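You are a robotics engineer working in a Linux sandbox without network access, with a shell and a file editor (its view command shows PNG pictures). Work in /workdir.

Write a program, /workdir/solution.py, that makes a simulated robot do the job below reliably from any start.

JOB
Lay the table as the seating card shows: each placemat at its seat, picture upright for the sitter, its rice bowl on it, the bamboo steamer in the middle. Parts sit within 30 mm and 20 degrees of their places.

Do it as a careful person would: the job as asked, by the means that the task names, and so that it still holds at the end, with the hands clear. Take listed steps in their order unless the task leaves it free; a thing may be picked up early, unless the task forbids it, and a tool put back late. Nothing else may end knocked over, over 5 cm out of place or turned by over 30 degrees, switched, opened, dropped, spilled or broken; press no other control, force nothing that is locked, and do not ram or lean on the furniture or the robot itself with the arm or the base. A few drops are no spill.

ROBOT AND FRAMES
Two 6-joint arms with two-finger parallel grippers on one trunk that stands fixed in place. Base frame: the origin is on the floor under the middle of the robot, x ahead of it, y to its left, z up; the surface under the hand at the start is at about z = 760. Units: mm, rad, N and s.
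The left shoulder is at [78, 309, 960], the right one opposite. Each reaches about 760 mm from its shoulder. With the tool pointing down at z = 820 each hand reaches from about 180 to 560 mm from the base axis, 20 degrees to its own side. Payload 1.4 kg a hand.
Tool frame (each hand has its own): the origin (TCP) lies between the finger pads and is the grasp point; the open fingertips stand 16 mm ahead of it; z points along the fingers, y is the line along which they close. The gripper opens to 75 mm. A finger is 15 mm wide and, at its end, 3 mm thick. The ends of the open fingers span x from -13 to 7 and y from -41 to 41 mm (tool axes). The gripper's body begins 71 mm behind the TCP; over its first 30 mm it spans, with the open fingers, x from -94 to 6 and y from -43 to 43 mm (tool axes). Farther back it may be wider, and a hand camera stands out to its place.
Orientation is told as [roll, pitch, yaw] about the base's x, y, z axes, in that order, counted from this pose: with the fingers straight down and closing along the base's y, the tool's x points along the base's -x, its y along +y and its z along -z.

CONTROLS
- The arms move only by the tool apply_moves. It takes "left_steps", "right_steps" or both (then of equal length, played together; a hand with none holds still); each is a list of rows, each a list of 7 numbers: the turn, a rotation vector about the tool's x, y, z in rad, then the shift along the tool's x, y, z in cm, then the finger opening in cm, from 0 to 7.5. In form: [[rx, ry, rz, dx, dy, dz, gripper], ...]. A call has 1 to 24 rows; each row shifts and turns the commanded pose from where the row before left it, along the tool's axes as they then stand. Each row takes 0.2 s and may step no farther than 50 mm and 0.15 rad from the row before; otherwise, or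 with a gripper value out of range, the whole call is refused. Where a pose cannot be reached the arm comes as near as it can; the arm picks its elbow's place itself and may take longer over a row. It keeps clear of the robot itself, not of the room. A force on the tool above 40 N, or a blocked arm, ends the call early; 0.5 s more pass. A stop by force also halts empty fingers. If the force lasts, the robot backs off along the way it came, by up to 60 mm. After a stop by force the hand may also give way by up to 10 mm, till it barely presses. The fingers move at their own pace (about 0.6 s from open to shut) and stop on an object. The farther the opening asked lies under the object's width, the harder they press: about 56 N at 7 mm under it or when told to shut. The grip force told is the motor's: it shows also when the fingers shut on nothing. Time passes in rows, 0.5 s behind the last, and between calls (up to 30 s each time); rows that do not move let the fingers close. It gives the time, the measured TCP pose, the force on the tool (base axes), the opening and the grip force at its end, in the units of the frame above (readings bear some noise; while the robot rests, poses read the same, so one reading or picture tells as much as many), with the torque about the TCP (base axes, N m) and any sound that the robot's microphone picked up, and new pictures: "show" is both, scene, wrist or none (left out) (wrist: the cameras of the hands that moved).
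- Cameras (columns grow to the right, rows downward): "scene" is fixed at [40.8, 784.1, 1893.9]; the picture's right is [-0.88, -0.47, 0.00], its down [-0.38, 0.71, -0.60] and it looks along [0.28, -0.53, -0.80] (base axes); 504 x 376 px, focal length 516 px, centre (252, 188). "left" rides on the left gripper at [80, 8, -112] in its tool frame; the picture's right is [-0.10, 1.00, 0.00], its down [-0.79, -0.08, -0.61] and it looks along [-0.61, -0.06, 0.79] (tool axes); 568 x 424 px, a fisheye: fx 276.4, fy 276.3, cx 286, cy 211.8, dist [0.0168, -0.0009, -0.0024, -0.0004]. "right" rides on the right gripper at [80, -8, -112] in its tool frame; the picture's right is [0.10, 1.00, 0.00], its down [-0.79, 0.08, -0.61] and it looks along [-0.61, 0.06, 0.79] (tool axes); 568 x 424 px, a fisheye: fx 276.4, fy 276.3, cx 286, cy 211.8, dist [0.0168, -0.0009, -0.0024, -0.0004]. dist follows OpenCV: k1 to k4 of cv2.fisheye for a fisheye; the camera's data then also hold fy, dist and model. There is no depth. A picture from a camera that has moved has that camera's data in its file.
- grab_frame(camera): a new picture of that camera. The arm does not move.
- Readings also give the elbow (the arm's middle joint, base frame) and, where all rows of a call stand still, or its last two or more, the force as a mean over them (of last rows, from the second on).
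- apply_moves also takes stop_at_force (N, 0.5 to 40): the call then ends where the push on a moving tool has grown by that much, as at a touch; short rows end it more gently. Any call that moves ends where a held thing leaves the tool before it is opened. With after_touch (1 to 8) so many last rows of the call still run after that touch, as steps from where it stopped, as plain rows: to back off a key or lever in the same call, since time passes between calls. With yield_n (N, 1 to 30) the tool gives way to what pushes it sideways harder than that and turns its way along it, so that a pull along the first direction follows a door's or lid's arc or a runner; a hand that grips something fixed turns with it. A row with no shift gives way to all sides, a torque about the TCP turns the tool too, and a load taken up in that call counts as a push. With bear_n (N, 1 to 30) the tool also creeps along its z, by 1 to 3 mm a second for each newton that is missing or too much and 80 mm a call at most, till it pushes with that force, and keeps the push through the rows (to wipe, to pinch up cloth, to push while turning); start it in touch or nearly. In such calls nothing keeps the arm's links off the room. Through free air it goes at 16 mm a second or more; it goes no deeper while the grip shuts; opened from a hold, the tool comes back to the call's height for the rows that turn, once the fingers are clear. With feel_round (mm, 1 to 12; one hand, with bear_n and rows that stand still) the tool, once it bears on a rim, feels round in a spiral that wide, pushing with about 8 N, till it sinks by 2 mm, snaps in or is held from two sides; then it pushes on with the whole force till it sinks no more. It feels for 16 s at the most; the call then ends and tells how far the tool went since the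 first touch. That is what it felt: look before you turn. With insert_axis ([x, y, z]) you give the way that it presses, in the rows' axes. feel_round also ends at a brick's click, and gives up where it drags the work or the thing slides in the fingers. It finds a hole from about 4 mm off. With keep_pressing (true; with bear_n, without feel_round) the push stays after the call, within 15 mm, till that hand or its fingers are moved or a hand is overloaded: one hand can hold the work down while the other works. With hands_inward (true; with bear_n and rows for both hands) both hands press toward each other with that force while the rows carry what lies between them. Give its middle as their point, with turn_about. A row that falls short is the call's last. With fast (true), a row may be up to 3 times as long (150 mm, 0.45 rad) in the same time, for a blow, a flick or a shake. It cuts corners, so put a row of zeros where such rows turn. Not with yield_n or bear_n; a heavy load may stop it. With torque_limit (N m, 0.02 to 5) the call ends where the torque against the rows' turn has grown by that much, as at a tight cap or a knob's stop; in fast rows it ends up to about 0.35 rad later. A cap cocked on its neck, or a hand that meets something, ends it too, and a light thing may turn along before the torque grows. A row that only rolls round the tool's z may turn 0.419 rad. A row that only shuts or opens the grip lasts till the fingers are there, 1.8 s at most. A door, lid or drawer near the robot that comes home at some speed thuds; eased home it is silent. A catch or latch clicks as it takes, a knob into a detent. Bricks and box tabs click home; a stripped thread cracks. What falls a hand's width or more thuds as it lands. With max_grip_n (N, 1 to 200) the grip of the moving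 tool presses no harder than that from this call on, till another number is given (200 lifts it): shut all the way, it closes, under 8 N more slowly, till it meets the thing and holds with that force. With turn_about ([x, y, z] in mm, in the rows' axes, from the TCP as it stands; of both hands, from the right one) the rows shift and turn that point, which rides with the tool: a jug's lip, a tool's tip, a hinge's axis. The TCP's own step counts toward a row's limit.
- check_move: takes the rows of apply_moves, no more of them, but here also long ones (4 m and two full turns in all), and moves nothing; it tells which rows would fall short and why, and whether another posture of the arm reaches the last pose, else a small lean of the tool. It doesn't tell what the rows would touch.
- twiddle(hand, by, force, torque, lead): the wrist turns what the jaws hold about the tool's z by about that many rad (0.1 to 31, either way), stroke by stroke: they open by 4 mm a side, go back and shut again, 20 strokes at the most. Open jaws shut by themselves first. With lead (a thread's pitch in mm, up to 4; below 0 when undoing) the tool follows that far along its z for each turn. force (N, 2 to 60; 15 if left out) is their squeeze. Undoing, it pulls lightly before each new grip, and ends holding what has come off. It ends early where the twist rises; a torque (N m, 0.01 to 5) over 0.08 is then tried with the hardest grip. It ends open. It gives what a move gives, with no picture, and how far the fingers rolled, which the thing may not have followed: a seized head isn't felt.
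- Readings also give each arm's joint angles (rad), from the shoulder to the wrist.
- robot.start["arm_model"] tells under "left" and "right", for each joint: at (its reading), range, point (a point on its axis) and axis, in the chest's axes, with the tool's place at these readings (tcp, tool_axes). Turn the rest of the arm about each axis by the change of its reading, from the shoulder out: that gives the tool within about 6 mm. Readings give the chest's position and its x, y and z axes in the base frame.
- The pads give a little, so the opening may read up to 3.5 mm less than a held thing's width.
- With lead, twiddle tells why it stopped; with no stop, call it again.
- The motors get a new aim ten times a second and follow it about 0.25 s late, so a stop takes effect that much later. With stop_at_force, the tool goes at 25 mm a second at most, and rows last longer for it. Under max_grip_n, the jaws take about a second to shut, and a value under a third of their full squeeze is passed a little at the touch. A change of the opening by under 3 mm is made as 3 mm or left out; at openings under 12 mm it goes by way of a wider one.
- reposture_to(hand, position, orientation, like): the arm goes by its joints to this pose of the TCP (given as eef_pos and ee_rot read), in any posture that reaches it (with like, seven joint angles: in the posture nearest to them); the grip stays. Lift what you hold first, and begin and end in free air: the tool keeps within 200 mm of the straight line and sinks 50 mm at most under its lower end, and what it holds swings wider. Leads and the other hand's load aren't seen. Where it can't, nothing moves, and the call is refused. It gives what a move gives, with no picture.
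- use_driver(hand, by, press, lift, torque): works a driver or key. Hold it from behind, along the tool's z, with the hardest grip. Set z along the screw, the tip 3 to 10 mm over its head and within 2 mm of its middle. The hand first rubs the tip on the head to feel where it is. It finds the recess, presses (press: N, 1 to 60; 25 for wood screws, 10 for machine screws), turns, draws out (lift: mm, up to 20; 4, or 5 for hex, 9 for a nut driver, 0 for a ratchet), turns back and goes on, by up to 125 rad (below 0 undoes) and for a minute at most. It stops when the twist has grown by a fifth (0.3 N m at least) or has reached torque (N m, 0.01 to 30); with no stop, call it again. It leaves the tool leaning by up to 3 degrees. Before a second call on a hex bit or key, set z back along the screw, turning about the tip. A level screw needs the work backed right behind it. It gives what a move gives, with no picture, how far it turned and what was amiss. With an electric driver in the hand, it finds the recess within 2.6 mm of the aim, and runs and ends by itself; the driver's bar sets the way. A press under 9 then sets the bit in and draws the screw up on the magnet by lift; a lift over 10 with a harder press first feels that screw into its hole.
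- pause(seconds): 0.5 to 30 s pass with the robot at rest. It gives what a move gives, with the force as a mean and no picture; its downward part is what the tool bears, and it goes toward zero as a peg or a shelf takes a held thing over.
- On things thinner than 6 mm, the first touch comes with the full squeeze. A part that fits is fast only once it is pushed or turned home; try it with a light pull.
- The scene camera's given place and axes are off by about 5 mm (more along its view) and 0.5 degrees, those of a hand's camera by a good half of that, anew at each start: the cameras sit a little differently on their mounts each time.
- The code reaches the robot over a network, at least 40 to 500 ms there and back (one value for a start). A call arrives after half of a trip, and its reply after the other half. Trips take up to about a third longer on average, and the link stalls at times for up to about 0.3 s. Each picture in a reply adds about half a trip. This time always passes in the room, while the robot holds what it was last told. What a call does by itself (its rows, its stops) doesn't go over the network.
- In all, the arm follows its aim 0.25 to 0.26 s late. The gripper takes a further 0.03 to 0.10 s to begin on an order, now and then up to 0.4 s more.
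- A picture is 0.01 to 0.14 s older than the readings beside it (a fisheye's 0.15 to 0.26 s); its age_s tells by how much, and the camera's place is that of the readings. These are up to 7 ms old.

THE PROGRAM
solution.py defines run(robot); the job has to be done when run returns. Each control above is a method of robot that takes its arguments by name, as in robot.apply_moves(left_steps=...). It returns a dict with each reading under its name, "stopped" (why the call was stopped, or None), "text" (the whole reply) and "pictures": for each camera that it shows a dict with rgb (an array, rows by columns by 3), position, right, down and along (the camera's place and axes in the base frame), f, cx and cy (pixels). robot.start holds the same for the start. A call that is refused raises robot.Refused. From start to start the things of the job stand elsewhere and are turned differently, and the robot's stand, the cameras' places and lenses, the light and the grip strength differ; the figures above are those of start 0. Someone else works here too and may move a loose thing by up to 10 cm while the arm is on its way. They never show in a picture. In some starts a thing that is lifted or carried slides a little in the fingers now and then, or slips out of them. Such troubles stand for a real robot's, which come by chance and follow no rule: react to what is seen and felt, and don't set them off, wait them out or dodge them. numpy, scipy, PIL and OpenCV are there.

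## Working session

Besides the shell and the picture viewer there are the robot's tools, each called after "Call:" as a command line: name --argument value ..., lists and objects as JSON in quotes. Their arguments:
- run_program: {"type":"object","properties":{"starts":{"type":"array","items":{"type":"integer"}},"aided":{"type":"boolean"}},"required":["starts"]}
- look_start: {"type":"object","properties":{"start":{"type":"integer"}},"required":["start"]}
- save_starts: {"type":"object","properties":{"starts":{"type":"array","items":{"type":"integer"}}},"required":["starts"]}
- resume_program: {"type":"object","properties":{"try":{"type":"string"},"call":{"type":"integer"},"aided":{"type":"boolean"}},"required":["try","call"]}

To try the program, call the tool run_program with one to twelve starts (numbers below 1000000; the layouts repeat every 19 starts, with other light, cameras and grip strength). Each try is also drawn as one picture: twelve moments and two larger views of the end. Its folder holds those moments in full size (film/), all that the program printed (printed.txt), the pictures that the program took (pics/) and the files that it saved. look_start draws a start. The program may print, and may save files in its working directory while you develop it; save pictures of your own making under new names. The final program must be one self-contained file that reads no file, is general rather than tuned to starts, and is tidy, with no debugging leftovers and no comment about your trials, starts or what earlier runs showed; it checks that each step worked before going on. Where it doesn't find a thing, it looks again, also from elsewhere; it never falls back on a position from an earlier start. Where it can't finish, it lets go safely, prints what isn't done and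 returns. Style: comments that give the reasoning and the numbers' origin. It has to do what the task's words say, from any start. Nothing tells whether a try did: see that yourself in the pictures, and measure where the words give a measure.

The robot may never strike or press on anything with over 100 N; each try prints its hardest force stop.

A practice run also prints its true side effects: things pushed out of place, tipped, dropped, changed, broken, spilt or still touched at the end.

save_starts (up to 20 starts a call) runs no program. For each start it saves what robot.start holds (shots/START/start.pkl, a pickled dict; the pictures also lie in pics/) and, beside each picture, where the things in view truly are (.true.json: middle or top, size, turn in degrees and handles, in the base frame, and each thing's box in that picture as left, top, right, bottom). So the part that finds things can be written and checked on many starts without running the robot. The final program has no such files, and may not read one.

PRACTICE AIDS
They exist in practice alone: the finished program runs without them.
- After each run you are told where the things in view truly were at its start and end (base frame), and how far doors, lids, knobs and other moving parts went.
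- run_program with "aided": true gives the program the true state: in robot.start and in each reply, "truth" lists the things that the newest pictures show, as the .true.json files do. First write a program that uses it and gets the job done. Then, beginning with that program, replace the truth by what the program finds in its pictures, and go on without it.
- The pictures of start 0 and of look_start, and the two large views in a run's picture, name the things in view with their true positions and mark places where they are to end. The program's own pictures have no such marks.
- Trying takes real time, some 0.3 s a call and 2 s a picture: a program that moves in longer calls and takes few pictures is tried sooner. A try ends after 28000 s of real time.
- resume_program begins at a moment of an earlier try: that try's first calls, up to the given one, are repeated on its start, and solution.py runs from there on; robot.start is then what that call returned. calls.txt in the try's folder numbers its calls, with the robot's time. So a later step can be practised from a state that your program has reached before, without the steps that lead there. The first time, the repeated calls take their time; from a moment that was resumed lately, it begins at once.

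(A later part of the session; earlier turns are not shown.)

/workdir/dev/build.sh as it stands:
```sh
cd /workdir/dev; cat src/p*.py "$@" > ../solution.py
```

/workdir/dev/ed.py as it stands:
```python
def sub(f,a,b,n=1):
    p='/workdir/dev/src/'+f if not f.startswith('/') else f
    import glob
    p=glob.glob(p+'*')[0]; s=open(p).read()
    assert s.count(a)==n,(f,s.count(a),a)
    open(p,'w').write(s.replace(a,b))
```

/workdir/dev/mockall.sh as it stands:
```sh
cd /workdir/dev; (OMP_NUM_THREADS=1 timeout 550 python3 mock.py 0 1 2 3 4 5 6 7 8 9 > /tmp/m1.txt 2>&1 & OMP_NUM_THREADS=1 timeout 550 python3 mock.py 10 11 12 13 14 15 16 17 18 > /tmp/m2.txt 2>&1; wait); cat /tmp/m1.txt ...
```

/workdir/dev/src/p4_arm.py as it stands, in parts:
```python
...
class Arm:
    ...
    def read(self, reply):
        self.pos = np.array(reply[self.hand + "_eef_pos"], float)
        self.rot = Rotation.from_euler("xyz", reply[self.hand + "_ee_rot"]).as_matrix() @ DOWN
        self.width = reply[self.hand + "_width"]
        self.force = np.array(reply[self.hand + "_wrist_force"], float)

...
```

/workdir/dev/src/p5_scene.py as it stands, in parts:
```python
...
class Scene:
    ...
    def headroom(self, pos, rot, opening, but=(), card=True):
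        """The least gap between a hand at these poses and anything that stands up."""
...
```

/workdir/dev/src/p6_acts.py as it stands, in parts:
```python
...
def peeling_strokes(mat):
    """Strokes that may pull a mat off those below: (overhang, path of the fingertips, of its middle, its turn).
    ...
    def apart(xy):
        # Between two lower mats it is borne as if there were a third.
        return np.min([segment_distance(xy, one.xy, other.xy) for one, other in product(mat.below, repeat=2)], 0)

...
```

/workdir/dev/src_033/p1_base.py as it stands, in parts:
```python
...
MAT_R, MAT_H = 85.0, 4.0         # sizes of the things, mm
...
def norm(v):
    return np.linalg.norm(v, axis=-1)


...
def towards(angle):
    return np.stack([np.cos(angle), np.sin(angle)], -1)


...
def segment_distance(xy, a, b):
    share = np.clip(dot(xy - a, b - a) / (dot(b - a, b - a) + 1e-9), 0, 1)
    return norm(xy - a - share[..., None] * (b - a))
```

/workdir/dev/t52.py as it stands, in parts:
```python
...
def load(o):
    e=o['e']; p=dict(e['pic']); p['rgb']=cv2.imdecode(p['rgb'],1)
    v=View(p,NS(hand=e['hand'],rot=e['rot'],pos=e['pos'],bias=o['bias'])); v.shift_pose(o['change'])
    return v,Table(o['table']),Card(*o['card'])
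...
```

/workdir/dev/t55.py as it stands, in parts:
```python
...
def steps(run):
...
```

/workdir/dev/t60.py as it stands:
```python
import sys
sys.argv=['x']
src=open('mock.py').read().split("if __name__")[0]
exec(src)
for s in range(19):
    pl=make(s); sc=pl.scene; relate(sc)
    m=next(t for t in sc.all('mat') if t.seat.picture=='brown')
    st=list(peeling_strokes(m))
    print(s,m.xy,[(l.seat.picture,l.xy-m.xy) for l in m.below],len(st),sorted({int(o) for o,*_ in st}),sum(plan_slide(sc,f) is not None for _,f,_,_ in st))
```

```bash
cd /workdir/dev; cat t55.py; cat t59.py | head -30
```

```text
import sys,re
exec(open('ds.py').read())
def steps(run):
    L=pickle.load(open(f'/workdir/runs/{run}/log.pkl','rb')); out=[]
    lines=open(f'/workdir/runs/{run}/dbg.txt').read().split('\n')
    st=[(i,l) for i,l in enumerate(lines) if l.startswith('STEP')]
    for k,(i,l) in enumerate(st):
        m=re.match(r'STEP (\d+) c(\d+) t\d+ (.*?) ([lr]) (\w+)\[\s*(-?\d+)\s+(-?\d+)\](a-?\d+)?(/\d)? to \[\s*(-?\d+)\.\s+(-?\d+)\.\] (turn -?\d+)? press \[\s*(-?\d+)\.\s+(-?\d+)\.\] rho (\d+) move \[\s*(-?\d+)\.\s+(-?\d+)\.\] tilt ([\d.]+)',l)
        if not m: continue
        body=lines[i:st[k+1][0] if k+1<len(st) else None]
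        errs=[b for b in body if 'slide err' in b]
        if not errs: continue
        c=int(m[2]); name=m[5]
        def tr(es):
            for e in es:
                for t in e['truth'] or []:
                    if t['name'].startswith(name) and t['name'].endswith('mat'): return np.array(t['centre'][:2]),t['yaw']
        before=tr([e for e in L if e['call']<=c+8 and (e['call']<=c or e['tag']=='last_look')][::-1]); nxt=[e for e in L if e['call']>c and e['tag']=='look_from']
        after=tr(nxt[:2])
        if not before or not after: continue
        a=np.array([float(m[6]),float(m[7])]); b=np.array([float(m[10]),float(m[11])]); plan=b-a; true=after[0]-before[0]
        u=unit(plan)
        out.append(dict(run=run,n=int(m[1]),label=m[3],hand=m[4],name=name,rho=int(m[15]),tilt=float(m[18]),L=norm(plan),along=(true-plan)@u,across=(true-plan)@spin(u,QUARTER),turn=float(m[12][5:]) if m[12] else 0,turned=np.degrees(wrap(np.radians(after[1]-before[1]))),maperr=a-before[0],enderr=after[0]-b,far=norm(b-shoulder({'l':'left','r':'right'}[m[4]])),c=c,press=np.array([float(m[13]),float(m[14])]),move=np.array([float(m[16]),float(m[17])]),true=true,line=l))
    return out
if __name__=='__main__':
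    for run in sys.argv[1:]:
        for s in steps(run): print(f"{s['run'][4:]:8}{s['n']:3} {s['label'][:12]:12} {s['hand']} {s['name']:6} rho{s['rho']:3} tilt{s['tilt']:5.2f} far{s['far']:4.0f} L{s['L']:4.0f} along{s['along']:4.0f} across{s['across']:4.0f} turn{s['turn']:5.0f}->{s['turned']:5.0f} map{s['maperr'].round()} end{s['enderr'].round()}")
exec(open('ds.py').read())
S=pickle.load(open('/tmp/E.pkl','rb'))
CL=np.array([(568,-12),(520,-15),(520,42),(522,-66)])
for r in sorted({s['run'] for s in S}):
    t=next(s['table'] for s in S if s['run']==r); c=CL[norm(CL-t[:2]).argmin()]
    E=np.array([s['xy']-s['true'][:2] for s in S if s['run']==r and s['tag']=='look_from' and s['doubt']<GOOD])
    print(r,'table err',t[:2]-c,'yaw %.1f'%np.degrees(t[2]),t[3:],'mean map err',E.mean(0),'sd',E.std(0))
for tag in ('look_from','last_look'):
  for lo,hi in ((0,100),(100,200),(200,300),(300,500)):
    for on in (0,1):
        A=[s for s in S if s['tag']==tag and s['kind']=='bowl' and (s['true'][2]>791)==on and lo<=norm(s['xy']-s['eye'][:2])<hi]
        if len(A)<3: continue
        u=np.array([unit(s['xy']-s['eye'][:2]) for s in A]); e=np.array([s['xy']-s['true'][:2] for s in A])
        print(tag,lo,hi,'onmat',on,len(A),'radial %.1f +- %.1f  tang %.1f +- %.1f'%(dot(e,u).mean(),dot(e,u).std(),dot(e,spin(u,QUARTER)).mean(),dot(e,spin(u,QUARTER)).std()),'doubt %.1f'%np.mean([s['doubt'] for s in A]))
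from collections import Counter
for ed in Counter(tuple(s['edges']) for s in S if s['tag']=='look_from'):
    e=np.array([s['xy']-s['true'][:2] for s in S if s['tag']=='look_from' and tuple(s['edges'])==ed and s['doubt']<GOOD]).reshape(-1,2)
    if len(e): print(ed,len(e),'mean',e.mean(0),'rms %.1f max %.1f'%(np.sqrt((e**2).sum(1).mean()),norm(e).max()))
```

```bash
cd /workdir/dev; cat > t61.py <<'E'
import glob
src=open('t55.py').read().split("if __name__")[0]; exec(src)
for d in sorted(glob.glob('../runs/03[34]_start*')):
    run=os.path.basename(d); L=pickle.load(open(d+'/log.pkl','rb'))
    for s in steps(run):
        if 'peel' not in s['label']: continue
        T={}
        for e in L:
            if e['call']<=s['c']+3:
                for t in e['truth'] or []:
                    if t['name'].endswith('mat'): T[t['name'].split()[0]]=np.array(t['centre'])
        me=T[s['name']]; low=[v for k,v in T.items() if v[2]<me[2]-1 and norm(v[:2]-me[:2])<166]
        if len(low)<2: continue
        p=me[:2]+s['maperr']+s['press']
        ind=min(norm(p-v[:2]) for v in low); hull=min(segment_distance(p,a[:2],b[:2]) for a in low for b in low)
        print(run[4:],s['n'],s['name'],'rho %.0f'%norm(p-me[:2]),'ind %.0f hull %.0f'%(ind-85,hull-85),'tilt',s['tilt'],'L %.0f along %.0f'%(s['L'],s['along']),s['press'],s['move'],[(v[:2]-me[:2]).round().tolist() for v in low])
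E
python3 t61.py
```

```text
start16 5 brown rho 62 ind 23 hull 5 tilt 0.25 L 150 along 2 [-59. -16.] [-141.  128.] [[22.0, -79.0], [44.0, 110.0], [52.0, 113.0], [40.0, -63.0]]
start20 8 brown rho 72 ind 18 hull 18 tilt 0.55 L 130 along -91 [ 69. -18.] [  52. -162.] [[-55.0, -7.0], [-32.0, 3.0]]
start20 14 brown rho 61 ind 32 hull 32 tilt 0.5 L 141 along 9 [ 52. -30.] [   8. -180.] [[-100.0, 6.0], [-49.0, 29.0]]
start24 6 brown rho 67 ind 21 hull 8 tilt 0.25 L 146 along 8 [-60.   0.] [-145.   89.] [[-3.0, -82.0], [75.0, 92.0], [84.0, 92.0], [20.0, -72.0]]
start7 6 brown rho 57 ind 23 hull 2 tilt 0.2 L 137 along 11 [-60.   0.] [-136.   84.] [[10.0, -82.0], [59.0, 103.0], [68.0, 104.0], [31.0, -68.0]]
start21 9 brown rho 56 ind 10 hull -45 tilt 0.05 L 184 along -146 [-52. -30.] [-200.    5.] [[-22.0, -123.0], [-1.0, 67.0], [8.0, 69.0], [-3.0, -106.0]]
start21 10 brown rho 60 ind 21 hull -8 tilt 0.0 L 147 along -102 [-52. -30.] [-160.    4.] [[15.0, -109.0], [37.0, 80.0], [46.0, 82.0], [33.0, -92.0]]
start21 12 brown rho 71 ind 30 hull -16 tilt 0.0 L 154 along -89 [-47.  47.] [-165.   40.] [[7.0, -54.0], [30.0, 134.0], [39.0, 137.0], [25.0, -37.0]]
start21 13 brown rho 60 ind 35 hull 34 tilt 0.05 L 100 along 9 [-42. -42.] [-117.   26.] [[72.0, -67.0], [95.0, 120.0], [103.0, 124.0], [90.0, -50.0]]
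start23 6 brown rho 66 ind 28 hull 10 tilt 0.2 L 137 along 2 [-60.   0.] [-128.   78.] [[9.0, -81.0], [61.0, 102.0], [70.0, 103.0], [30.0, -68.0]]
start25 4 brown rho 55 ind 33 hull 1 tilt 0.2 L 235 along -100 [-52.  30.] [-13. 270.] [[-8.0, -82.0], [80.0, 87.0], [89.0, 86.0], [15.0, -73.0]]
start25 7 dog rho 67 ind 19 hull 18 tilt 0.25 L 173 along -11 [ 45. -45.] [  44. -185.] [[-58.0, -16.0], [29.0, 154.0], [39.0, 153.0]]
start27 8 brown rho 56 ind 35 hull 2 tilt 0.2 L 245 along -8 [-52.  30.] [-13. 280.] [[-7.0, -82.0], [80.0, 88.0], [89.0, 87.0], [16.0, -73.0]]
start27 10 dog rho 58 ind 37 hull 31 tilt 0.4 L 165 along -1 [ 42. -42.] [  42. -175.] [[-76.0, -14.0], [10.0, 156.0], [20.0, 156.0]]
start28 3 brown rho 59 ind 38 hull 4 tilt 0.0 L 143 along -0 [-58.  16.] [-145.   39.] [[19.0, -80.0], [47.0, 109.0], [56.0, 111.0], [38.0, -64.0]]
start29 4 brown rho 65 ind 20 hull 6 tilt 0.0 L 137 along -3 [-58. -16.] [-144.   43.] [[19.0, -80.0], [47.0, 109.0], [56.0, 111.0], [38.0, -64.0]]
start30 4 brown rho 57 ind 33 hull 3 tilt 0.2 L 254 along -4 [-42.  42.] [ 62. 283.] [[-20.0, -80.0], [93.0, 74.0], [102.0, 71.0], [4.0, -75.0]]
start32 3 brown rho 61 ind 9 hull -2 tilt 0.0 L 137 along 7 [-58. -16.] [-144.   43.] [[20.0, -80.0], [45.0, 109.0], [54.0, 112.0], [39.0, -64.0]]
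start33 5 brown rho 69 ind 21 hull 9 tilt 0.2 L 145 along 5 [-62. -17.] [-153.   45.] [[12.0, -81.0], [57.0, 104.0], [66.0, 105.0], [32.0, -67.0]]
start34 6 brown rho 63 ind 22 hull -7 tilt 0.05 L 154 along 11 [-30.  52.] [-180.    8.] [[5.0, -82.0], [65.0, 99.0], [74.0, 100.0], [26.0, -69.0]]
start36 4 brown rho 65 ind 13 hull 2 tilt 0.2 L 155 along -4 [-57. -33.] [-170.    4.] [[32.0, -76.0], [29.0, 115.0], [37.0, 118.0], [48.0, -57.0]]
start37 4 brown rho 66 ind 38 hull 12 tilt 0.2 L 245 along -11 [-52.  30.] [-13. 280.] [[-10.0, -81.0], [82.0, 86.0], [91.0, 85.0], [13.0, -73.0]]
```

```bash
cd /workdir/dev; cat > e_52.py <<'E'
from ed import sub
sub('p6','''    def apart(xy):
        # Between two lower mats it is borne as if there were a third.
        return np.min([segment_distance(xy, one.xy, other.xy) for one, other in product(mat.below, repeat=2)], 0)

    sides = np.arange(0, 2 * np.pi, np.pi / 12)
    inward = mat.xy + np.arange(MAT_R, 0, -1.0)[:, None, None] * towards(sides)
    overhangs = (np.cumsum(apart(inward) < MAT_R, 0) == 0).sum(0)
''','''    def apart(xy):
        return np.min([norm(xy - lower.xy) for lower in mat.below], 0)

    sides = np.arange(0, 2 * np.pi, np.pi / 12)
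    inward = mat.xy + np.arange(MAT_R, 0, -1.0)[:, None, None] * towards(sides)
    bridged = np.min([segment_distance(inward, one.xy, other.xy) for one, other in product(mat.below, repeat=2)], 0)
    free, unborne = ((np.cumsum(distance < MAT_R, 0) == 0).sum(0) for distance in (apart(inward), bridged))
    overhangs = np.minimum(free, 2.5 * (unborne - 6))       # where it bridges two lower mats, these bear it too
''')
sub('p6','''            gap = min(scene.headroom(pos, rot, 0).min(), scene.headroom(pos + 20 * course, tipping @ rot, 0).min())
''','''            gap = min(scene.headroom(pos + 22 * course, rot, 0).min(), scene.headroom(pos, tipping @ rot, 0).min() + 10)
''')
sub('p6','''    # The soft arm runs ahead of the fingertips, and the hand tips forward, which lowers its camera.
''','''    # The command runs ahead of the fingertips, and the soft hand may tip forward, which lowers its camera.
''')
sub('p8','''        for overhang, fingers, path, turned in peeling_strokes(mat):
''','''        for (overhang, fingers, path, turned), share in product(peeling_strokes(mat), (1, 0.8, 0.6)):
            count = max(int(share * len(path)), min(len(path), 7))
            fingers, path, turned = fingers[:count], path[:count], share * turned
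''')
sub('p8','''                options.append((short + 3 * len(path) + to_go''','''                options.append((2 * short + 3 * len(path) + to_go''')
E
python3 e_52.py; python3 t60.py | awk '{print $1,$NF}' | tr '\n' ';'; sh mockall.sh
```

```text
0 5;1 2;2 5;3 1;4 2;5 0;6 1;7 1;8 1;9 2;10 4;11 4;12 1;13 6;14 1;15 4;16 0;17 6;18 2;0 26 kkkpMppdppdddSddddddcccccc ok cardgap [65, 8] 6s
1 28 kkkKKpMppdppdddSddTdddcccccc ok cardgap [-17, 126] 5s
2 26 kkkppMpdppdddSddddddcccccc ok cardgap [-3, 60] 4s
3 27 kkkKKpMppdppdddSdddddcccccc ok cardgap [120, -6] 5s
4 28 kkkKKpMppdppdddSSddTddcccccc ok cardgap [-23, 133] 5s
5 29 kkkKKpppppddSMppddSddddcccccc ok cardgap [54, -12] 6s
6 25 kkkppddmdMppddddTddcccccc ok cardgap [28, 28] 3s
7 25 HkkpppddSMppddSddTdcccccc ok cardgap [28, 28] 4s
8 27 kkkKKppddmTdMppddddddcccccc ok cardgap [80, -6] 5s
9 26 kkkpMppddppdddSSddddcccccc ok cardgap [28, 28] 5s
10 24 kkkpMppdppdddSddddcccccc ok cardgap [52, -1] 5s
11 25 kkkpppddSdddpdppdddcccccc ok cardgap [28, 28] 4s
12 28 kkkKKppMppdppddddSddddcccccc ok cardgap [-11, 54] 5s
13 25 kkkpMppdppdddSSddddCccccc ok cardgap [28, 28] 3s
14 24 kkkpMppdppdddSddddcccccc ok cardgap [28, 28] 5s
15 28 kkkKKpMppdppdddSddTdddcccccc ok cardgap [56, -11] 5s
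16 32 kkkKKpkppMppddpddddSTdddTdcccccc ok cardgap [124, -8] 7s
17 30 kkkpMppddpppdddSddTdddTdcccccc ok cardgap [28, 28] 5s
18 28 HkkKppppdmddSddTdMpdddcccccc ok cardgap [96, 0] 5s
```

```bash
cd /workdir; sh dev/build.sh logtail.py; python3 -c "import ast;ast.parse(open('solution.py').read())"
```

```text
(no output)
```

Call:
run_program --starts '[51,40,46,49,56,42,39,43,41,50,38,45]' --aided true

```text
start 51: the program ran to its end; ended at 1092 s after 668 calls; force stops 0; side effects: none; picture: runs/037_start51/film.png
truly, at the start (base frame, mm): cat placemat middle [507.0, -172.0, 762.0], turned -19.0 degrees; rice bowl middle [255.0, 169.0, 789.0], turned -91.0 degrees; rabbit placemat middle [532.0, 17.0, 766.0], turned -149.0 degrees; rice bowl middle [251.0, 345.0, 789.0], turned 129.0 degrees; pink bear placemat middle [541.0, 20.0, 762.0], turned 96.0 degrees; rice bowl middle [504.0, 270.0, 789.0], turned -121.0 degrees; brown bear placemat middle [487.0, -92.0, 770.0], turned -157.0 degrees; rice bowl middle [321.0, -561.0, 789.0], turned 82.0 degrees; dog placemat middle [526.0, -156.0, 766.0], turned 56.0 degrees; rice bowl middle [317.0, -281.0, 789.0], turned 95.0 degrees; bamboo steamer middle [552.0, -415.0, 786.0], turned -131.0 degrees
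truly, at the end (base frame, mm): cat placemat middle [284.0, -77.0, 762.0], turned -86.0 degrees; rice bowl middle [270.0, -87.0, 793.0], turned -116.0 degrees; rabbit placemat middle [474.0, 439.0, 762.0], turned -173.0 degrees; rice bowl middle [475.0, 440.0, 793.0], turned 43.0 degrees; pink bear placemat middle [653.0, 226.0, 762.0], turned 101.0 degrees; rice bowl middle [656.0, 229.0, 793.0], turned 94.0 degrees; brown bear placemat middle [685.0, -331.0, 762.0], turned 91.0 degrees; rice bowl middle [682.0, -327.0, 793.0], turned -121.0 degrees; dog placemat middle [539.0, -558.0, 762.0], turned -8.0 degrees; rice bowl middle [535.0, -563.0, 793.0], turned 163.0 degrees; bamboo steamer middle [498.0, -55.0, 786.0], turned -23.0 degrees
Could not park a steamer: the fingers met something above the steamer's rim
The table is laid.
steps 38 time 1092 looks 112 cpu 127

start 40: the program ran to its end; ended at 1065 s after 552 calls; force stops 0; side effects: none; picture: runs/037_start40/film.png
truly, at the start (base frame, mm): cat placemat middle [505.0, -114.0, 762.0], turned -18.0 degrees; rice bowl middle [320.0, 211.0, 789.0], turned -109.0 degrees; rabbit placemat middle [527.0, 75.0, 766.0], turned -148.0 degrees; rice bowl middle [353.0, 378.0, 789.0], turned 166.0 degrees; pink bear placemat middle [536.0, 77.0, 762.0], turned 97.0 degrees; rice bowl middle [546.0, 325.0, 789.0], turned -88.0 degrees; brown bear placemat middle [484.0, -35.0, 770.0], turned -156.0 degrees; rice bowl middle [376.0, -467.0, 789.0], turned -16.0 degrees; dog placemat middle [524.0, -98.0, 766.0], turned 57.0 degrees; rice bowl middle [313.0, -235.0, 789.0], turned -7.0 degrees; bamboo steamer middle [589.0, -389.0, 786.0], turned -50.0 degrees
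truly, at the end (base frame, mm): cat placemat middle [328.0, -41.0, 762.0], turned -89.0 degrees; rice bowl middle [316.0, -48.0, 793.0], turned -138.0 degrees; rabbit placemat middle [529.0, 491.0, 762.0], turned -176.0 degrees; rice bowl middle [537.0, 490.0, 793.0], turned -177.0 degrees; pink bear placemat middle [698.0, 264.0, 762.0], turned 90.0 degrees; rice bowl middle [706.0, 259.0, 793.0], turned 102.0 degrees; brown bear placemat middle [733.0, -292.0, 762.0], turned 88.0 degrees; rice bowl middle [731.0, -297.0, 793.0], turned 4.0 degrees; dog placemat middle [593.0, -517.0, 762.0], turned 2.0 degrees; rice bowl middle [593.0, -512.0, 793.0], turned 45.0 degrees; bamboo steamer middle [556.0, -24.0, 786.0], turned -101.0 degrees
The table is laid.
steps 31 time 1064 looks 91 cpu 106

start 46: the program ran to its end; ended at 1170 s after 607 calls; force stops 0; side effects: none; picture: runs/037_start46/film.png
truly, at the start (base frame, mm): cat placemat middle [453.0, -28.0, 762.0], turned -39.0 degrees; rice bowl middle [276.0, 197.0, 789.0], turned 53.0 degrees; rabbit placemat middle [540.0, 142.0, 766.0], turned -169.0 degrees; rice bowl middle [278.0, 382.0, 789.0], turned 54.0 degrees; pink bear placemat middle [549.0, 141.0, 762.0], turned 76.0 degrees; rice bowl middle [494.0, 363.0, 789.0], turned -4.0 degrees; brown bear placemat middle [460.0, 54.0, 770.0], turned -177.0 degrees; rice bowl middle [313.0, -473.0, 789.0], turned 118.0 degrees; dog placemat middle [476.0, -19.0, 766.0], turned 36.0 degrees; rice bowl middle [287.0, -245.0, 789.0], turned 115.0 degrees; bamboo steamer middle [550.0, -336.0, 786.0], turned 130.0 degrees
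truly, at the end (base frame, mm): cat placemat middle [270.0, 22.0, 762.0], turned -90.0 degrees; rice bowl middle [270.0, 17.0, 793.0], turned 31.0 degrees; rabbit placemat middle [483.0, 536.0, 762.0], turned -179.0 degrees; rice bowl middle [486.0, 542.0, 793.0], turned 13.0 degrees; pink bear placemat middle [650.0, 322.0, 762.0], turned 89.0 degrees; rice bowl middle [649.0, 329.0, 793.0], turned -85.0 degrees; brown bear placemat middle [668.0, -233.0, 762.0], turned 101.0 degrees; rice bowl middle [682.0, -233.0, 793.0], turned -66.0 degrees; dog placemat middle [533.0, -462.0, 762.0], turned 1.0 degrees; rice bowl middle [537.0, -457.0, 793.0], turned -12.0 degrees; bamboo steamer middle [499.0, 27.0, 786.0], turned 72.0 degrees
Could not set a bowl in its place: right arm: stopped in row 1 (right hand): the held thing left the tool; the commanded pose is now the measured one
Could not set a steamer in its place: the fingers met something above the steamer's rim
The table is laid.
steps 35 time 1170 looks 104 cpu 122

start 49: the program ran to its end; ended at 869 s after 488 calls; force stops 1, the hardest at 40 N; side effects: none; picture: runs/037_start49/film.png
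truly, at the start (base frame, mm): cat placemat middle [445.0, -45.0, 762.0], turned -48.0 degrees; rice bowl middle [241.0, 168.0, 789.0], turned -86.0 degrees; rabbit placemat middle [558.0, 109.0, 766.0], turned -178.0 degrees; rice bowl middle [284.0, 408.0, 789.0], turned -71.0 degrees; pink bear placemat middle [567.0, 106.0, 762.0], turned 67.0 degrees; rice bowl middle [477.0, 332.0, 789.0], turned -49.0 degrees; brown bear placemat middle [465.0, 35.0, 770.0], turned 174.0 degrees; rice bowl middle [280.0, -462.0, 789.0], turned -145.0 degrees; dog placemat middle [469.0, -40.0, 766.0], turned 27.0 degrees; rice bowl middle [251.0, -249.0, 789.0], turned -123.0 degrees; bamboo steamer middle [503.0, -383.0, 786.0], turned -151.0 degrees
truly, at the end (base frame, mm): cat placemat middle [274.0, -15.0, 762.0], turned -81.0 degrees; rice bowl middle [265.0, -24.0, 793.0], turned -105.0 degrees; rabbit placemat middle [475.0, 491.0, 762.0], turned 174.0 degrees; rice bowl middle [476.0, 496.0, 793.0], turned -89.0 degrees; pink bear placemat middle [644.0, 281.0, 762.0], turned 91.0 degrees; rice bowl middle [648.0, 273.0, 793.0], turned -123.0 degrees; brown bear placemat middle [687.0, -273.0, 762.0], turned 98.0 degrees; rice bowl middle [689.0, -272.0, 793.0], turned -140.0 degrees; dog placemat middle [536.0, -511.0, 762.0], turned -2.0 degrees; rice bowl middle [543.0, -512.0, 793.0], turned -20.0 degrees; bamboo steamer middle [503.0, -15.0, 786.0], turned 170.0 degrees
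Did not park a bowl: something is not where it was seen
Could not set a bowl in its place: right arm: stopped in row 1 (right hand): the force on the tool passed its limit at 40 N (the readings are from after the stop); the commanded pose is now the measured one
The table is laid.
steps 28 time 868 looks 86 cpu 106

start 56: the program ran to its end; ended at 1142 s after 637 calls; force stops 0; side effects: none; picture: runs/037_start56/film.png
truly, at the start (base frame, mm): cat placemat middle [453.0, 18.0, 762.0], turned -41.0 degrees; rice bowl middle [257.0, 245.0, 789.0], turned 116.0 degrees; rabbit placemat middle [545.0, 185.0, 766.0], turned -171.0 degrees; rice bowl middle [281.0, 454.0, 789.0], turned -76.0 degrees; pink bear placemat middle [554.0, 184.0, 762.0], turned 74.0 degrees; rice bowl middle [481.0, 383.0, 789.0], turned -175.0 degrees; brown bear placemat middle [463.0, 99.0, 770.0], turned -179.0 degrees; rice bowl middle [318.0, -408.0, 789.0], turned -164.0 degrees; dog placemat middle [476.0, 26.0, 766.0], turned 34.0 degrees; rice bowl middle [311.0, -250.0, 789.0], turned -99.0 degrees; bamboo steamer middle [517.0, -301.0, 786.0], turned 83.0 degrees
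truly, at the end (base frame, mm): cat placemat middle [279.0, 25.0, 762.0], turned -79.0 degrees; rice bowl middle [275.0, 25.0, 793.0], turned 77.0 degrees; rabbit placemat middle [477.0, 537.0, 762.0], turned -176.0 degrees; rice bowl middle [482.0, 546.0, 793.0], turned -100.0 degrees; pink bear placemat middle [649.0, 319.0, 762.0], turned 86.0 degrees; rice bowl middle [651.0, 313.0, 793.0], turned 82.0 degrees; brown bear placemat middle [668.0, -223.0, 762.0], turned 96.0 degrees; rice bowl middle [671.0, -233.0, 793.0], turned 49.0 degrees; dog placemat middle [535.0, -448.0, 762.0], turned 2.0 degrees; rice bowl middle [540.0, -455.0, 793.0], turned -142.0 degrees; bamboo steamer middle [504.0, 32.0, 786.0], turned 44.0 degrees
Did not park a bowl: something is not where it was seen
The table is laid.
steps 36 time 1142 looks 112 cpu 132

start 42: the program ran to its end; ended at 1121 s after 650 calls; force stops 0; side effects: none; picture: runs/037_start42/film.png
truly, at the start (base frame, mm): cat placemat middle [502.0, -114.0, 762.0], turned -27.0 degrees; rice bowl middle [295.0, 177.0, 789.0], turned 64.0 degrees; rabbit placemat middle [554.0, 69.0, 766.0], turned -157.0 degrees; rice bowl middle [317.0, 403.0, 789.0], turned -98.0 degrees; pink bear placemat middle [563.0, 70.0, 762.0], turned 88.0 degrees; rice bowl middle [505.0, 273.0, 789.0], turned 176.0 degrees; brown bear placemat middle [493.0, -33.0, 770.0], turned -165.0 degrees; rice bowl middle [352.0, -477.0, 789.0], turned -166.0 degrees; dog placemat middle [523.0, -101.0, 766.0], turned 48.0 degrees; rice bowl middle [321.0, -243.0, 789.0], turned -91.0 degrees; bamboo steamer middle [576.0, -343.0, 786.0], turned 172.0 degrees
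truly, at the end (base frame, mm): cat placemat middle [325.0, -33.0, 762.0], turned -82.0 degrees; rice bowl middle [322.0, -43.0, 793.0], turned 49.0 degrees; rabbit placemat middle [525.0, 481.0, 762.0], turned -177.0 degrees; rice bowl middle [530.0, 490.0, 793.0], turned -114.0 degrees; pink bear placemat middle [678.0, 272.0, 762.0], turned 93.0 degrees; rice bowl middle [693.0, 263.0, 793.0], turned 101.0 degrees; brown bear placemat middle [726.0, -289.0, 762.0], turned 94.0 degrees; rice bowl middle [733.0, -298.0, 793.0], turned 136.0 degrees; dog placemat middle [587.0, -506.0, 762.0], turned -1.0 degrees; rice bowl middle [585.0, -518.0, 793.0], turned -113.0 degrees; bamboo steamer middle [544.0, -22.0, 786.0], turned -11.0 degrees
Could not park a steamer: right arm: stopped in row 5 (right hand): the held thing left the tool; the commanded pose is now the measured one
The table is laid.
steps 39 time 1121 looks 109 cpu 121

start 39: the program ran to its end; ended at 1274 s after 736 calls; force stops 1, the hardest at 40 N; side effects: none; picture: runs/037_start39/film.png
truly, at the start (base frame, mm): cat placemat middle [496.0, -110.0, 762.0], turned -28.0 degrees; rice bowl middle [355.0, 164.0, 789.0], turned 174.0 degrees; rabbit placemat middle [551.0, 73.0, 766.0], turned -158.0 degrees; rice bowl middle [311.0, 321.0, 789.0], turned 84.0 degrees; pink bear placemat middle [560.0, 74.0, 762.0], turned 87.0 degrees; rice bowl middle [515.0, 283.0, 789.0], turned 41.0 degrees; brown bear placemat middle [489.0, -28.0, 770.0], turned -166.0 degrees; rice bowl middle [346.0, -484.0, 789.0], turned -51.0 degrees; dog placemat middle [517.0, -97.0, 766.0], turned 47.0 degrees; rice bowl middle [318.0, -233.0, 789.0], turned -88.0 degrees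; bamboo steamer middle [567.0, -380.0, 786.0], turned -37.0 degrees
truly, at the end (base frame, mm): cat placemat middle [326.0, -27.0, 762.0], turned -86.0 degrees; rice bowl middle [328.0, -35.0, 793.0], turned 172.0 degrees; rabbit placemat middle [524.0, 486.0, 762.0], turned 179.0 degrees; rice bowl middle [535.0, 488.0, 793.0], turned 143.0 degrees; pink bear placemat middle [685.0, 281.0, 762.0], turned 96.0 degrees; rice bowl middle [699.0, 280.0, 793.0], turned 96.0 degrees; brown bear placemat middle [731.0, -288.0, 762.0], turned 90.0 degrees; rice bowl middle [727.0, -286.0, 793.0], turned -168.0 degrees; dog placemat middle [596.0, -517.0, 762.0], turned 0.0 degrees; rice bowl middle [599.0, -516.0, 793.0], turned -44.0 degrees; bamboo steamer middle [552.0, -20.0, 786.0], turned -125.0 degrees
Could not park a bowl: the fingers missed the bowl's rim
Could not set a bowl in its place: right arm: stopped in row 1 (right hand): the force on the tool passed its limit at 40 N (the readings are from after the stop); the commanded pose is now the measured one
The table is laid.
steps 42 time 1274 looks 132 cpu 156

start 43: the program ran to its end; ended at 952 s after 557 calls; force stops 0; side effects: none; picture: runs/037_start43/film.png
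truly, at the start (base frame, mm): cat placemat middle [431.0, -40.0, 762.0], turned -35.0 degrees; rice bowl middle [249.0, 238.0, 789.0], turned 7.0 degrees; rabbit placemat middle [509.0, 134.0, 766.0], turned -165.0 degrees; rice bowl middle [302.0, 436.0, 789.0], turned -124.0 degrees; rice bowl middle [479.0, 362.0, 789.0], turned -78.0 degrees; brown bear placemat middle [434.0, 42.0, 770.0], turned -173.0 degrees; rice bowl middle [300.0, -442.0, 789.0], turned -109.0 degrees; dog placemat middle [454.0, -30.0, 766.0], turned 40.0 degrees; rice bowl middle [268.0, -254.0, 789.0], turned -20.0 degrees; bamboo steamer middle [514.0, -339.0, 786.0], turned 137.0 degrees
truly, at the end (base frame, mm): cat placemat middle [282.0, 19.0, 762.0], turned -90.0 degrees; rice bowl middle [283.0, 17.0, 793.0], turned -26.0 degrees; rabbit placemat middle [483.0, 532.0, 762.0], turned -174.0 degrees; rice bowl middle [487.0, 531.0, 793.0], turned -144.0 degrees; pink bear placemat middle [639.0, 319.0, 762.0], turned 98.0 degrees; rice bowl middle [650.0, 310.0, 793.0], turned -143.0 degrees; brown bear placemat middle [674.0, -242.0, 762.0], turned 90.0 degrees; rice bowl middle [684.0, -247.0, 793.0], turned 127.0 degrees; dog placemat middle [529.0, -463.0, 762.0], turned 14.0 degrees; rice bowl middle [540.0, -464.0, 793.0], turned 157.0 degrees; bamboo steamer middle [512.0, 38.0, 786.0], turned 157.0 degrees
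The table is laid.
steps 31 time 952 looks 94 cpu 108

start 41: the program ran to its end; ended at 933 s after 541 calls; force stops 0; side effects: none; picture: runs/037_start41/film.png
truly, at the start (base frame, mm): cat placemat middle [474.0, -163.0, 762.0], turned -23.0 degrees; rice bowl middle [258.0, 190.0, 789.0], turned 66.0 degrees; rabbit placemat middle [513.0, 23.0, 766.0], turned -153.0 degrees; rice bowl middle [273.0, 350.0, 789.0], turned 100.0 degrees; pink bear placemat middle [522.0, 25.0, 762.0], turned 92.0 degrees; rice bowl middle [492.0, 275.0, 789.0], turned -89.0 degrees; brown bear placemat middle [460.0, -83.0, 770.0], turned -161.0 degrees; rice bowl middle [258.0, -485.0, 789.0], turned 34.0 degrees; dog placemat middle [494.0, -149.0, 766.0], turned 52.0 degrees; rice bowl middle [263.0, -238.0, 789.0], turned 5.0 degrees; bamboo steamer middle [491.0, -403.0, 786.0], turned -154.0 degrees
truly, at the end (base frame, mm): cat placemat middle [274.0, -63.0, 762.0], turned -84.0 degrees; rice bowl middle [275.0, -63.0, 793.0], turned 36.0 degrees; rabbit placemat middle [479.0, 438.0, 762.0], turned -169.0 degrees; rice bowl middle [476.0, 441.0, 793.0], turned 73.0 degrees; pink bear placemat middle [648.0, 223.0, 762.0], turned 98.0 degrees; rice bowl middle [658.0, 218.0, 793.0], turned -178.0 degrees; brown bear placemat middle [670.0, -328.0, 762.0], turned 98.0 degrees; rice bowl middle [686.0, -327.0, 793.0], turned 172.0 degrees; dog placemat middle [533.0, -562.0, 762.0], turned -4.0 degrees; rice bowl middle [540.0, -567.0, 793.0], turned 68.0 degrees; bamboo steamer middle [501.0, -51.0, 786.0], turned -20.0 degrees
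The table is laid.
steps 30 time 933 looks 92 cpu 111

start 50: the program ran to its end; ended at 1145 s after 590 calls; force stops 0; side effects: none; picture: runs/037_start50/film.png
truly, at the start (base frame, mm): cat placemat middle [442.0, -167.0, 762.0], turned -30.0 degrees; rice bowl middle [266.0, 167.0, 789.0], turned -26.0 degrees; rabbit placemat middle [502.0, 14.0, 766.0], turned -160.0 degrees; rice bowl middle [309.0, 369.0, 789.0], turned -87.0 degrees; pink bear placemat middle [511.0, 15.0, 762.0], turned 85.0 degrees; rice bowl middle [509.0, 232.0, 789.0], turned 157.0 degrees; brown bear placemat middle [437.0, -85.0, 770.0], turned -168.0 degrees; rice bowl middle [275.0, -548.0, 789.0], turned 143.0 degrees; dog placemat middle [463.0, -154.0, 766.0], turned 45.0 degrees; rice bowl middle [261.0, -271.0, 789.0], turned 79.0 degrees; bamboo steamer middle [512.0, -414.0, 786.0], turned 109.0 degrees
truly, at the end (base frame, mm): cat placemat middle [287.0, -80.0, 762.0], turned -87.0 degrees; rice bowl middle [283.0, -81.0, 793.0], turned -32.0 degrees; rabbit placemat middle [476.0, 433.0, 762.0], turned 180.0 degrees; rice bowl middle [480.0, 428.0, 793.0], turned -95.0 degrees; pink bear placemat middle [650.0, 238.0, 762.0], turned 91.0 degrees; rice bowl middle [659.0, 232.0, 793.0], turned 85.0 degrees; brown bear placemat middle [685.0, -330.0, 762.0], turned 94.0 degrees; rice bowl middle [683.0, -325.0, 793.0], turned -57.0 degrees; dog placemat middle [535.0, -562.0, 762.0], turned 10.0 degrees; rice bowl middle [540.0, -565.0, 793.0], turned 135.0 degrees; bamboo steamer middle [511.0, -70.0, 786.0], turned 69.0 degrees
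The table is laid.
steps 33 time 1145 looks 101 cpu 117

start 38: the program ran to its end; ended at 905 s after 480 calls; force stops 0; side effects: none; picture: runs/037_start38/film.png
truly, at the start (base frame, mm): cat placemat middle [504.0, -119.0, 762.0], turned -24.0 degrees; rice bowl middle [340.0, 219.0, 789.0], turned 6.0 degrees; rabbit placemat middle [545.0, 67.0, 766.0], turned -154.0 degrees; rice bowl middle [321.0, 381.0, 789.0], turned 170.0 degrees; pink bear placemat middle [553.0, 69.0, 762.0], turned 91.0 degrees; rice bowl middle [559.0, 307.0, 789.0], turned 80.0 degrees; brown bear placemat middle [491.0, -38.0, 770.0], turned -162.0 degrees; rice bowl middle [360.0, -523.0, 789.0], turned -78.0 degrees; dog placemat middle [524.0, -104.0, 766.0], turned 51.0 degrees; rice bowl middle [326.0, -239.0, 789.0], turned -92.0 degrees; bamboo steamer middle [590.0, -387.0, 786.0], turned 72.0 degrees
truly, at the end (base frame, mm): cat placemat middle [328.0, -21.0, 762.0], turned -84.0 degrees; rice bowl middle [327.0, -27.0, 793.0], turned -28.0 degrees; rabbit placemat middle [527.0, 488.0, 762.0], turned -172.0 degrees; rice bowl middle [528.0, 488.0, 793.0], turned -129.0 degrees; pink bear placemat middle [698.0, 275.0, 762.0], turned 96.0 degrees; rice bowl middle [690.0, 281.0, 793.0], turned 144.0 degrees; brown bear placemat middle [730.0, -278.0, 762.0], turned 99.0 degrees; rice bowl middle [733.0, -289.0, 793.0], turned -80.0 degrees; dog placemat middle [591.0, -510.0, 762.0], turned -1.0 degrees; rice bowl middle [594.0, -508.0, 793.0], turned -10.0 degrees; bamboo steamer middle [551.0, -22.0, 786.0], turned 22.0 degrees
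Did not park a bowl: something is not where it was seen
The table is laid.
steps 26 time 905 looks 81 cpu 100

start 45: the program ran to its end; ended at 178 s after 82 calls; force stops 0; side effects: none; picture: runs/037_start45/film.png
truly, at the start (base frame, mm): cat placemat middle [452.0, -56.0, 762.0], turned -27.0 degrees; rice bowl middle [293.0, 231.0, 789.0], turned -100.0 degrees; rabbit placemat middle [501.0, 129.0, 766.0], turned -157.0 degrees; rice bowl middle [280.0, 439.0, 789.0], turned 119.0 degrees; pink bear placemat middle [510.0, 130.0, 762.0], turned 88.0 degrees; rice bowl middle [502.0, 368.0, 789.0], turned -65.0 degrees; brown bear placemat middle [442.0, 26.0, 770.0], turned -165.0 degrees; rice bowl middle [289.0, -417.0, 789.0], turned 146.0 degrees; dog placemat middle [473.0, -42.0, 766.0], turned 48.0 degrees; rice bowl middle [296.0, -248.0, 789.0], turned -72.0 degrees; bamboo steamer middle [504.0, -311.0, 786.0], turned -153.0 degrees
truly, at the end (base frame, mm): cat placemat middle [452.0, -56.0, 762.0], turned -27.0 degrees; rice bowl middle [293.0, 231.0, 789.0], turned -100.0 degrees; rabbit placemat middle [501.0, 129.0, 766.0], turned -157.0 degrees; pink bear placemat middle [510.0, 130.0, 762.0], turned 88.0 degrees; rice bowl middle [502.0, 368.0, 789.0], turned -65.0 degrees; brown bear placemat middle [442.0, 26.0, 770.0], turned -165.0 degrees; rice bowl middle [289.0, -417.0, 789.0], turned 146.0 degrees; dog placemat middle [473.0, -42.0, 766.0], turned 48.0 degrees; rice bowl middle [296.0, -248.0, 789.0], turned -72.0 degrees; bamboo steamer middle [504.0, -311.0, 786.0], turned -153.0 degrees; seating card middle [732.0, 117.0, 874.0], turned -85.0 degrees
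Stopped early: the card could not be read
Not done: nothing has been laid
```

```bash
cd /workdir; python3 dev/final.py 037; cat runs/037_start45/dbg.txt | cut -c1-200; cat dev/final.py
```

```text
start38  cat  6/  3 b 2/ 6 | rab  3/  5 b 2/ 1 | dog  6/ -4 b 9/ 4 | pin  2/  3 b10/10 | bro  4/  6 b 8/11 | st 13/20 | worst 13 mm 6 deg card 0/0
start39  cat  1/  1 b 9/ 8 | rab  4/ -4 b 7/11 | dog 11/ -3 b14/ 3 | pin 14/  3 b 7/14 | bro  6/ -3 b 4/ 4 | st 13/18 | worst 14 mm 4 deg card 42/-11
start40  cat 15/ -2 b24/14 | rab  6/  1 b10/ 8 | dog  9/ -1 b 7/ 5 | pin 10/ -3 b18/ 9 | bro 11/ -5 b15/ 5 | st 18/17 | worst 24 mm 5 deg card 30/1
start41  cat 18/  3 b18/ 1 | rab  7/  8 b11/ 4 | dog  8/ -7 b 1/ 9 | pin  4/  5 b 7/11 | bro 15/  5 b10/16 | st 18/26 | worst 18 mm 8 deg card 22/6
start42  cat  7/  5 b17/10 | rab  6/  0 b 5/10 | dog  6/ -4 b 6/12 | pin 19/  0 b12/17 | bro  7/  1 b16/11 | st  9/26 | worst 19 mm 5 deg card 42/-11
start43  cat 10/ -3 b12/ 2 | rab  8/  3 b11/ 4 | dog 10/ 11 b 7/11 | pin 13/  5 b18/14 | bro 15/ -3 b19/11 | st 19/ 9 | worst 19 mm 11 deg card 26/-1
start45  cat 194/ 60 b204/328 | rab 411/ 20 b173/239 | dog 421/ 45 b252/418 | pin 242/ -5 b152/238 | bro 349/102 b385/310 | st 352/353 | worst 421 mm 102 deg card 0/0
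start46  cat 10/ -3 b13/ 5 | rab  4/ -2 b 6/ 7 | dog  6/ -2 b 1/ 6 | pin  6/ -4 b 1/ 7 | bro 14/  8 b 5/14 | st 15/26 | worst 15 mm 8 deg card 18/6
start49  cat 14/  6 b13/13 | rab 10/ -9 b14/ 5 | dog  4/ -5 b 6/ 7 | pin 11/ -2 b 2/ 9 | bro 14/  5 b16/ 2 | st 10/17 | worst 16 mm 9 deg card 0/0
start50  cat  8/  0 b 4/ 4 | rab  6/ -3 b 4/ 6 | dog  6/  7 b 1/ 6 | pin 18/ -2 b15/11 | bro  7/  1 b11/ 5 | st 16/12 | worst 18 mm 7 deg card 30/3
start51  cat  5/  1 b12/17 | rab 11/  4 b11/ 1 | dog  8/-11 b 6/ 6 | pin  7/  8 b11/ 4 | bro  6/ -2 b 9/ 5 | st 13/26 | worst 17 mm 11 deg card 1/0
start56  cat  3/  8 b 4/ 4 | rab  4/  1 b 7/10 | dog 10/ -1 b 4/ 9 | pin  9/ -7 b15/ 6 | bro 14/  3 b11/10 | st 14/19 | worst 15 mm 8 deg card 5/2
table [516.  36.] 2.912394118298638 [ 699. 1241.] [[0, 3], [0, 1, 3], [0, 1, 2, 3], [0, 3], [0, 1], [0, 1], [0]]
card [ -11.  500.  -11. -503. -244.   -3.  145.  278.  145. -282.] [-27.  -3.] [ 7. 17. 11. 14. 15.]
card view left 470 [0, 1] (array([734., 113.]), np.float64(3.2420328976658843)) False
card [ -11. -501.  -11.  508. -246.    5.  146.  284.  146. -277.] [-27.   4.] [20. 10. 19. 19. 16.]
card view right 470 [0] (array([732., 113.]), np.float64(4.328417118718904)) False
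card [ -11.  500.  -11. -504. -245.   -3.  146.  277.  146. -284.] [-27.  -3.] [ 7. 19. 11. 15. 18.]
card view left 530 [0, 1] (array([734., 113.]), np.float64(3.304601605517259)) False
card [ -11. -500. -247.    6.  -12.  510.  147.  286.  146. -278.] [-28.   5.] [24. 18. 10. 22. 19.]
card view right 530 [0, 3] (array([734., 112.]), np.float64(4.697641138596731)) False
card view left 400 [0, 1] (array([734., 112.]), np.float64(3.1650699287075326)) False
card view right 400 [0] (array([732., 113.]), np.float64(4.360821904392475)) False
card [ -11. -503.  -12.  500. -244.   -2.  145.  278.  144. -282.] [-28.  -3.] [18.  7.  9. 14. 14.]
card view left 470 [0, 1] (array([734., 113.]), np.float64(3.328829506411043)) False
card view right 470 [0] (array([732., 113.]), np.float64(4.376006802746441)) False
card [ -11.  501. -245.   -3.  -11. -503.  145.  278.  145. -283.] [-27.  -3.] [ 8. 12. 19. 16. 17.]
card view left 530 [0, 1] (array([734., 113.]), np.float64(3.2463577731028566)) False
card [ -11. -501.  -11.  508. -247.    5.  148.  285.  147. -278.] [-27.   4.] [24. 10. 17. 22. 18.]
card view right 530 [0, 3] (array([734., 112.]), np.float64(4.693412637865225)) False
card view left 400 [] (array([738., 116.]), np.float64(3.6377269733889306)) False
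card view right 400 [0] (array([731., 113.]), np.float64(4.373317958605885)) False
card [ -12.  500. -245.   -2.  -11. -506.  145.  277.  145. -284.] [-27.  -3.] [ 7. 11. 19. 15. 16.]
card view left 470 [0, 3] (array([730., 114.]), np.float64(3.952567199876746)) False
card [ -11. -500. -246.    5.  -11.  507.  146.  284.  147. -278.] [-27.   4.] [22. 19. 10. 21. 18.]
card view right 470 [0] (array([733., 112.]), np.float64(4.335402040508519)) False
card [ -11. -504.  -11.  501. -245.   -2.  146.  278.  144. -283.] [-27.  -3.] [20.  7. 11. 16. 17.]
card view left 530 [0, 1] (array([734., 113.]), np.float64(3.3092722967091808)) False
card [ -10. -501. -246.    5.  -11.  508.  148.  285.  147. -278.] [-28.   4.] [23. 17. 10. 21. 18.]
card view right 530 [0, 3] (array([734., 112.]), np.float64(4.658651602900198)) False
card view left 400 [0, 1] (array([734., 113.]), np.float64(3.143684622333851)) False
card view right 400 [0] (array([732., 113.]), np.float64(4.361235415575127)) False
card [ -11. -504. -247.    8.  -10.  516.  147. -280.  149.  288.] [-27.   7.] [27. 19. 12. 19. 24.]
card view right 470 [0, 1] (array([734., 117.]), np.float64(4.104048320691033)) False
card [ -11.  500.  -11. -503. -244.   -2.  145.  277.  145. -283.] [-27.  -3.] [ 7. 17. 11. 14. 15.]
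card view left 470 [0, 1] (array([734., 113.]), np.float64(3.2452330321932763)) False
card [ -11.  501. -245.   -3.  -10. -503.  146.  278.  145. -282.] [-26.  -3.] [ 8. 12. 19. 16. 18.]
card view left 530 [0, 1] (array([734., 113.]), np.float64(3.2452450500069427)) False
card [ -11. -501.  -10.  509. -247.    4.  147.  285.  147. -278.] [-26.   4.] [24. 10. 16. 21. 19.]
card view right 530 [0, 3] (array([734., 112.]), np.float64(4.7995017804016165)) False
card view left 400 [0, 1] (array([734., 112.]), np.float64(3.207733434737491)) False
card view right 400 [0] (array([731., 113.]), np.float64(4.299767335071149)) False
"""Errors at the end of a run against the table cluster, from the last truth of each thing in log.pkl."""
import sys,pickle,glob,numpy as np
CL=np.array([(568,-12),(520,-15),(520,42),(522,-66)]); a=np.radians(3.3); R=np.array([[np.cos(a),np.sin(a)],[-np.sin(a),np.cos(a)]])
SEAT=dict(cat=((-243,0),-87),rabbit=((-11,499),-177),dog=((-11,-500),3),pink=((145,278),93),brown=((145,-279),93))
def errors(mats,bowls,steamer):
    c=CL[np.linalg.norm(CL-np.mean([mats['rabbit'][0],mats['dog'][0]],0)-(11,0),axis=1).argmin()]; out=[]; worst=0; wa=0
    for k,(l,y) in SEAT.items():
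        g=c+np.array(l)@R; e=np.linalg.norm(mats[k][0]-g); da=(mats[k][1]-y+180)%360-180
        b=min(bowls,key=lambda b:np.linalg.norm(b-g)); eb=np.linalg.norm(b-g); em=np.linalg.norm(b-mats[k][0])
        out.append(f'{k[:3]} {e:2.0f}/{da:3.0f} b{eb:2.0f}/{em:2.0f}'); worst=max(worst,e,eb,em); wa=max(wa,abs(da))
    e=np.linalg.norm(steamer-c-np.array((-27,0))@R); e0=np.linalg.norm(steamer-c)
    return ' | '.join(out)+f' | st {e:2.0f}/{e0:2.0f} | worst {max(worst,e):.0f} mm {wa:.0f} deg'
if __name__=='__main__':
  for f in sorted(sum((glob.glob(f'/workdir/runs/{r}*/log.pkl') for r in sys.argv[1:]),[])):
    L=pickle.load(open(f,'rb')); mats={}; bowls=[]; st=None; cards=[]
    for e in L:
        for t in e['truth'] or []:
            xy=np.array(t['centre'][:2])
            if t['name'].endswith('mat'): mats[t['name'].split()[0]]=(xy,t['yaw'])
            elif 'steamer' in t['name']: st=xy
            elif 'bowl' in t['name']: bowls=[b for b in bowls if np.linalg.norm(b-xy)>100]+[xy]
            elif 'card' in t['name']: cards.append((xy,t['yaw']))
    print(f.split('/')[-2][4:].ljust(8),errors(mats,bowls,st),'card %.0f/%.0f'%(np.linalg.norm(cards[-1][0]-cards[0][0]),cards[-1][1]-cards[0][1]))
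```

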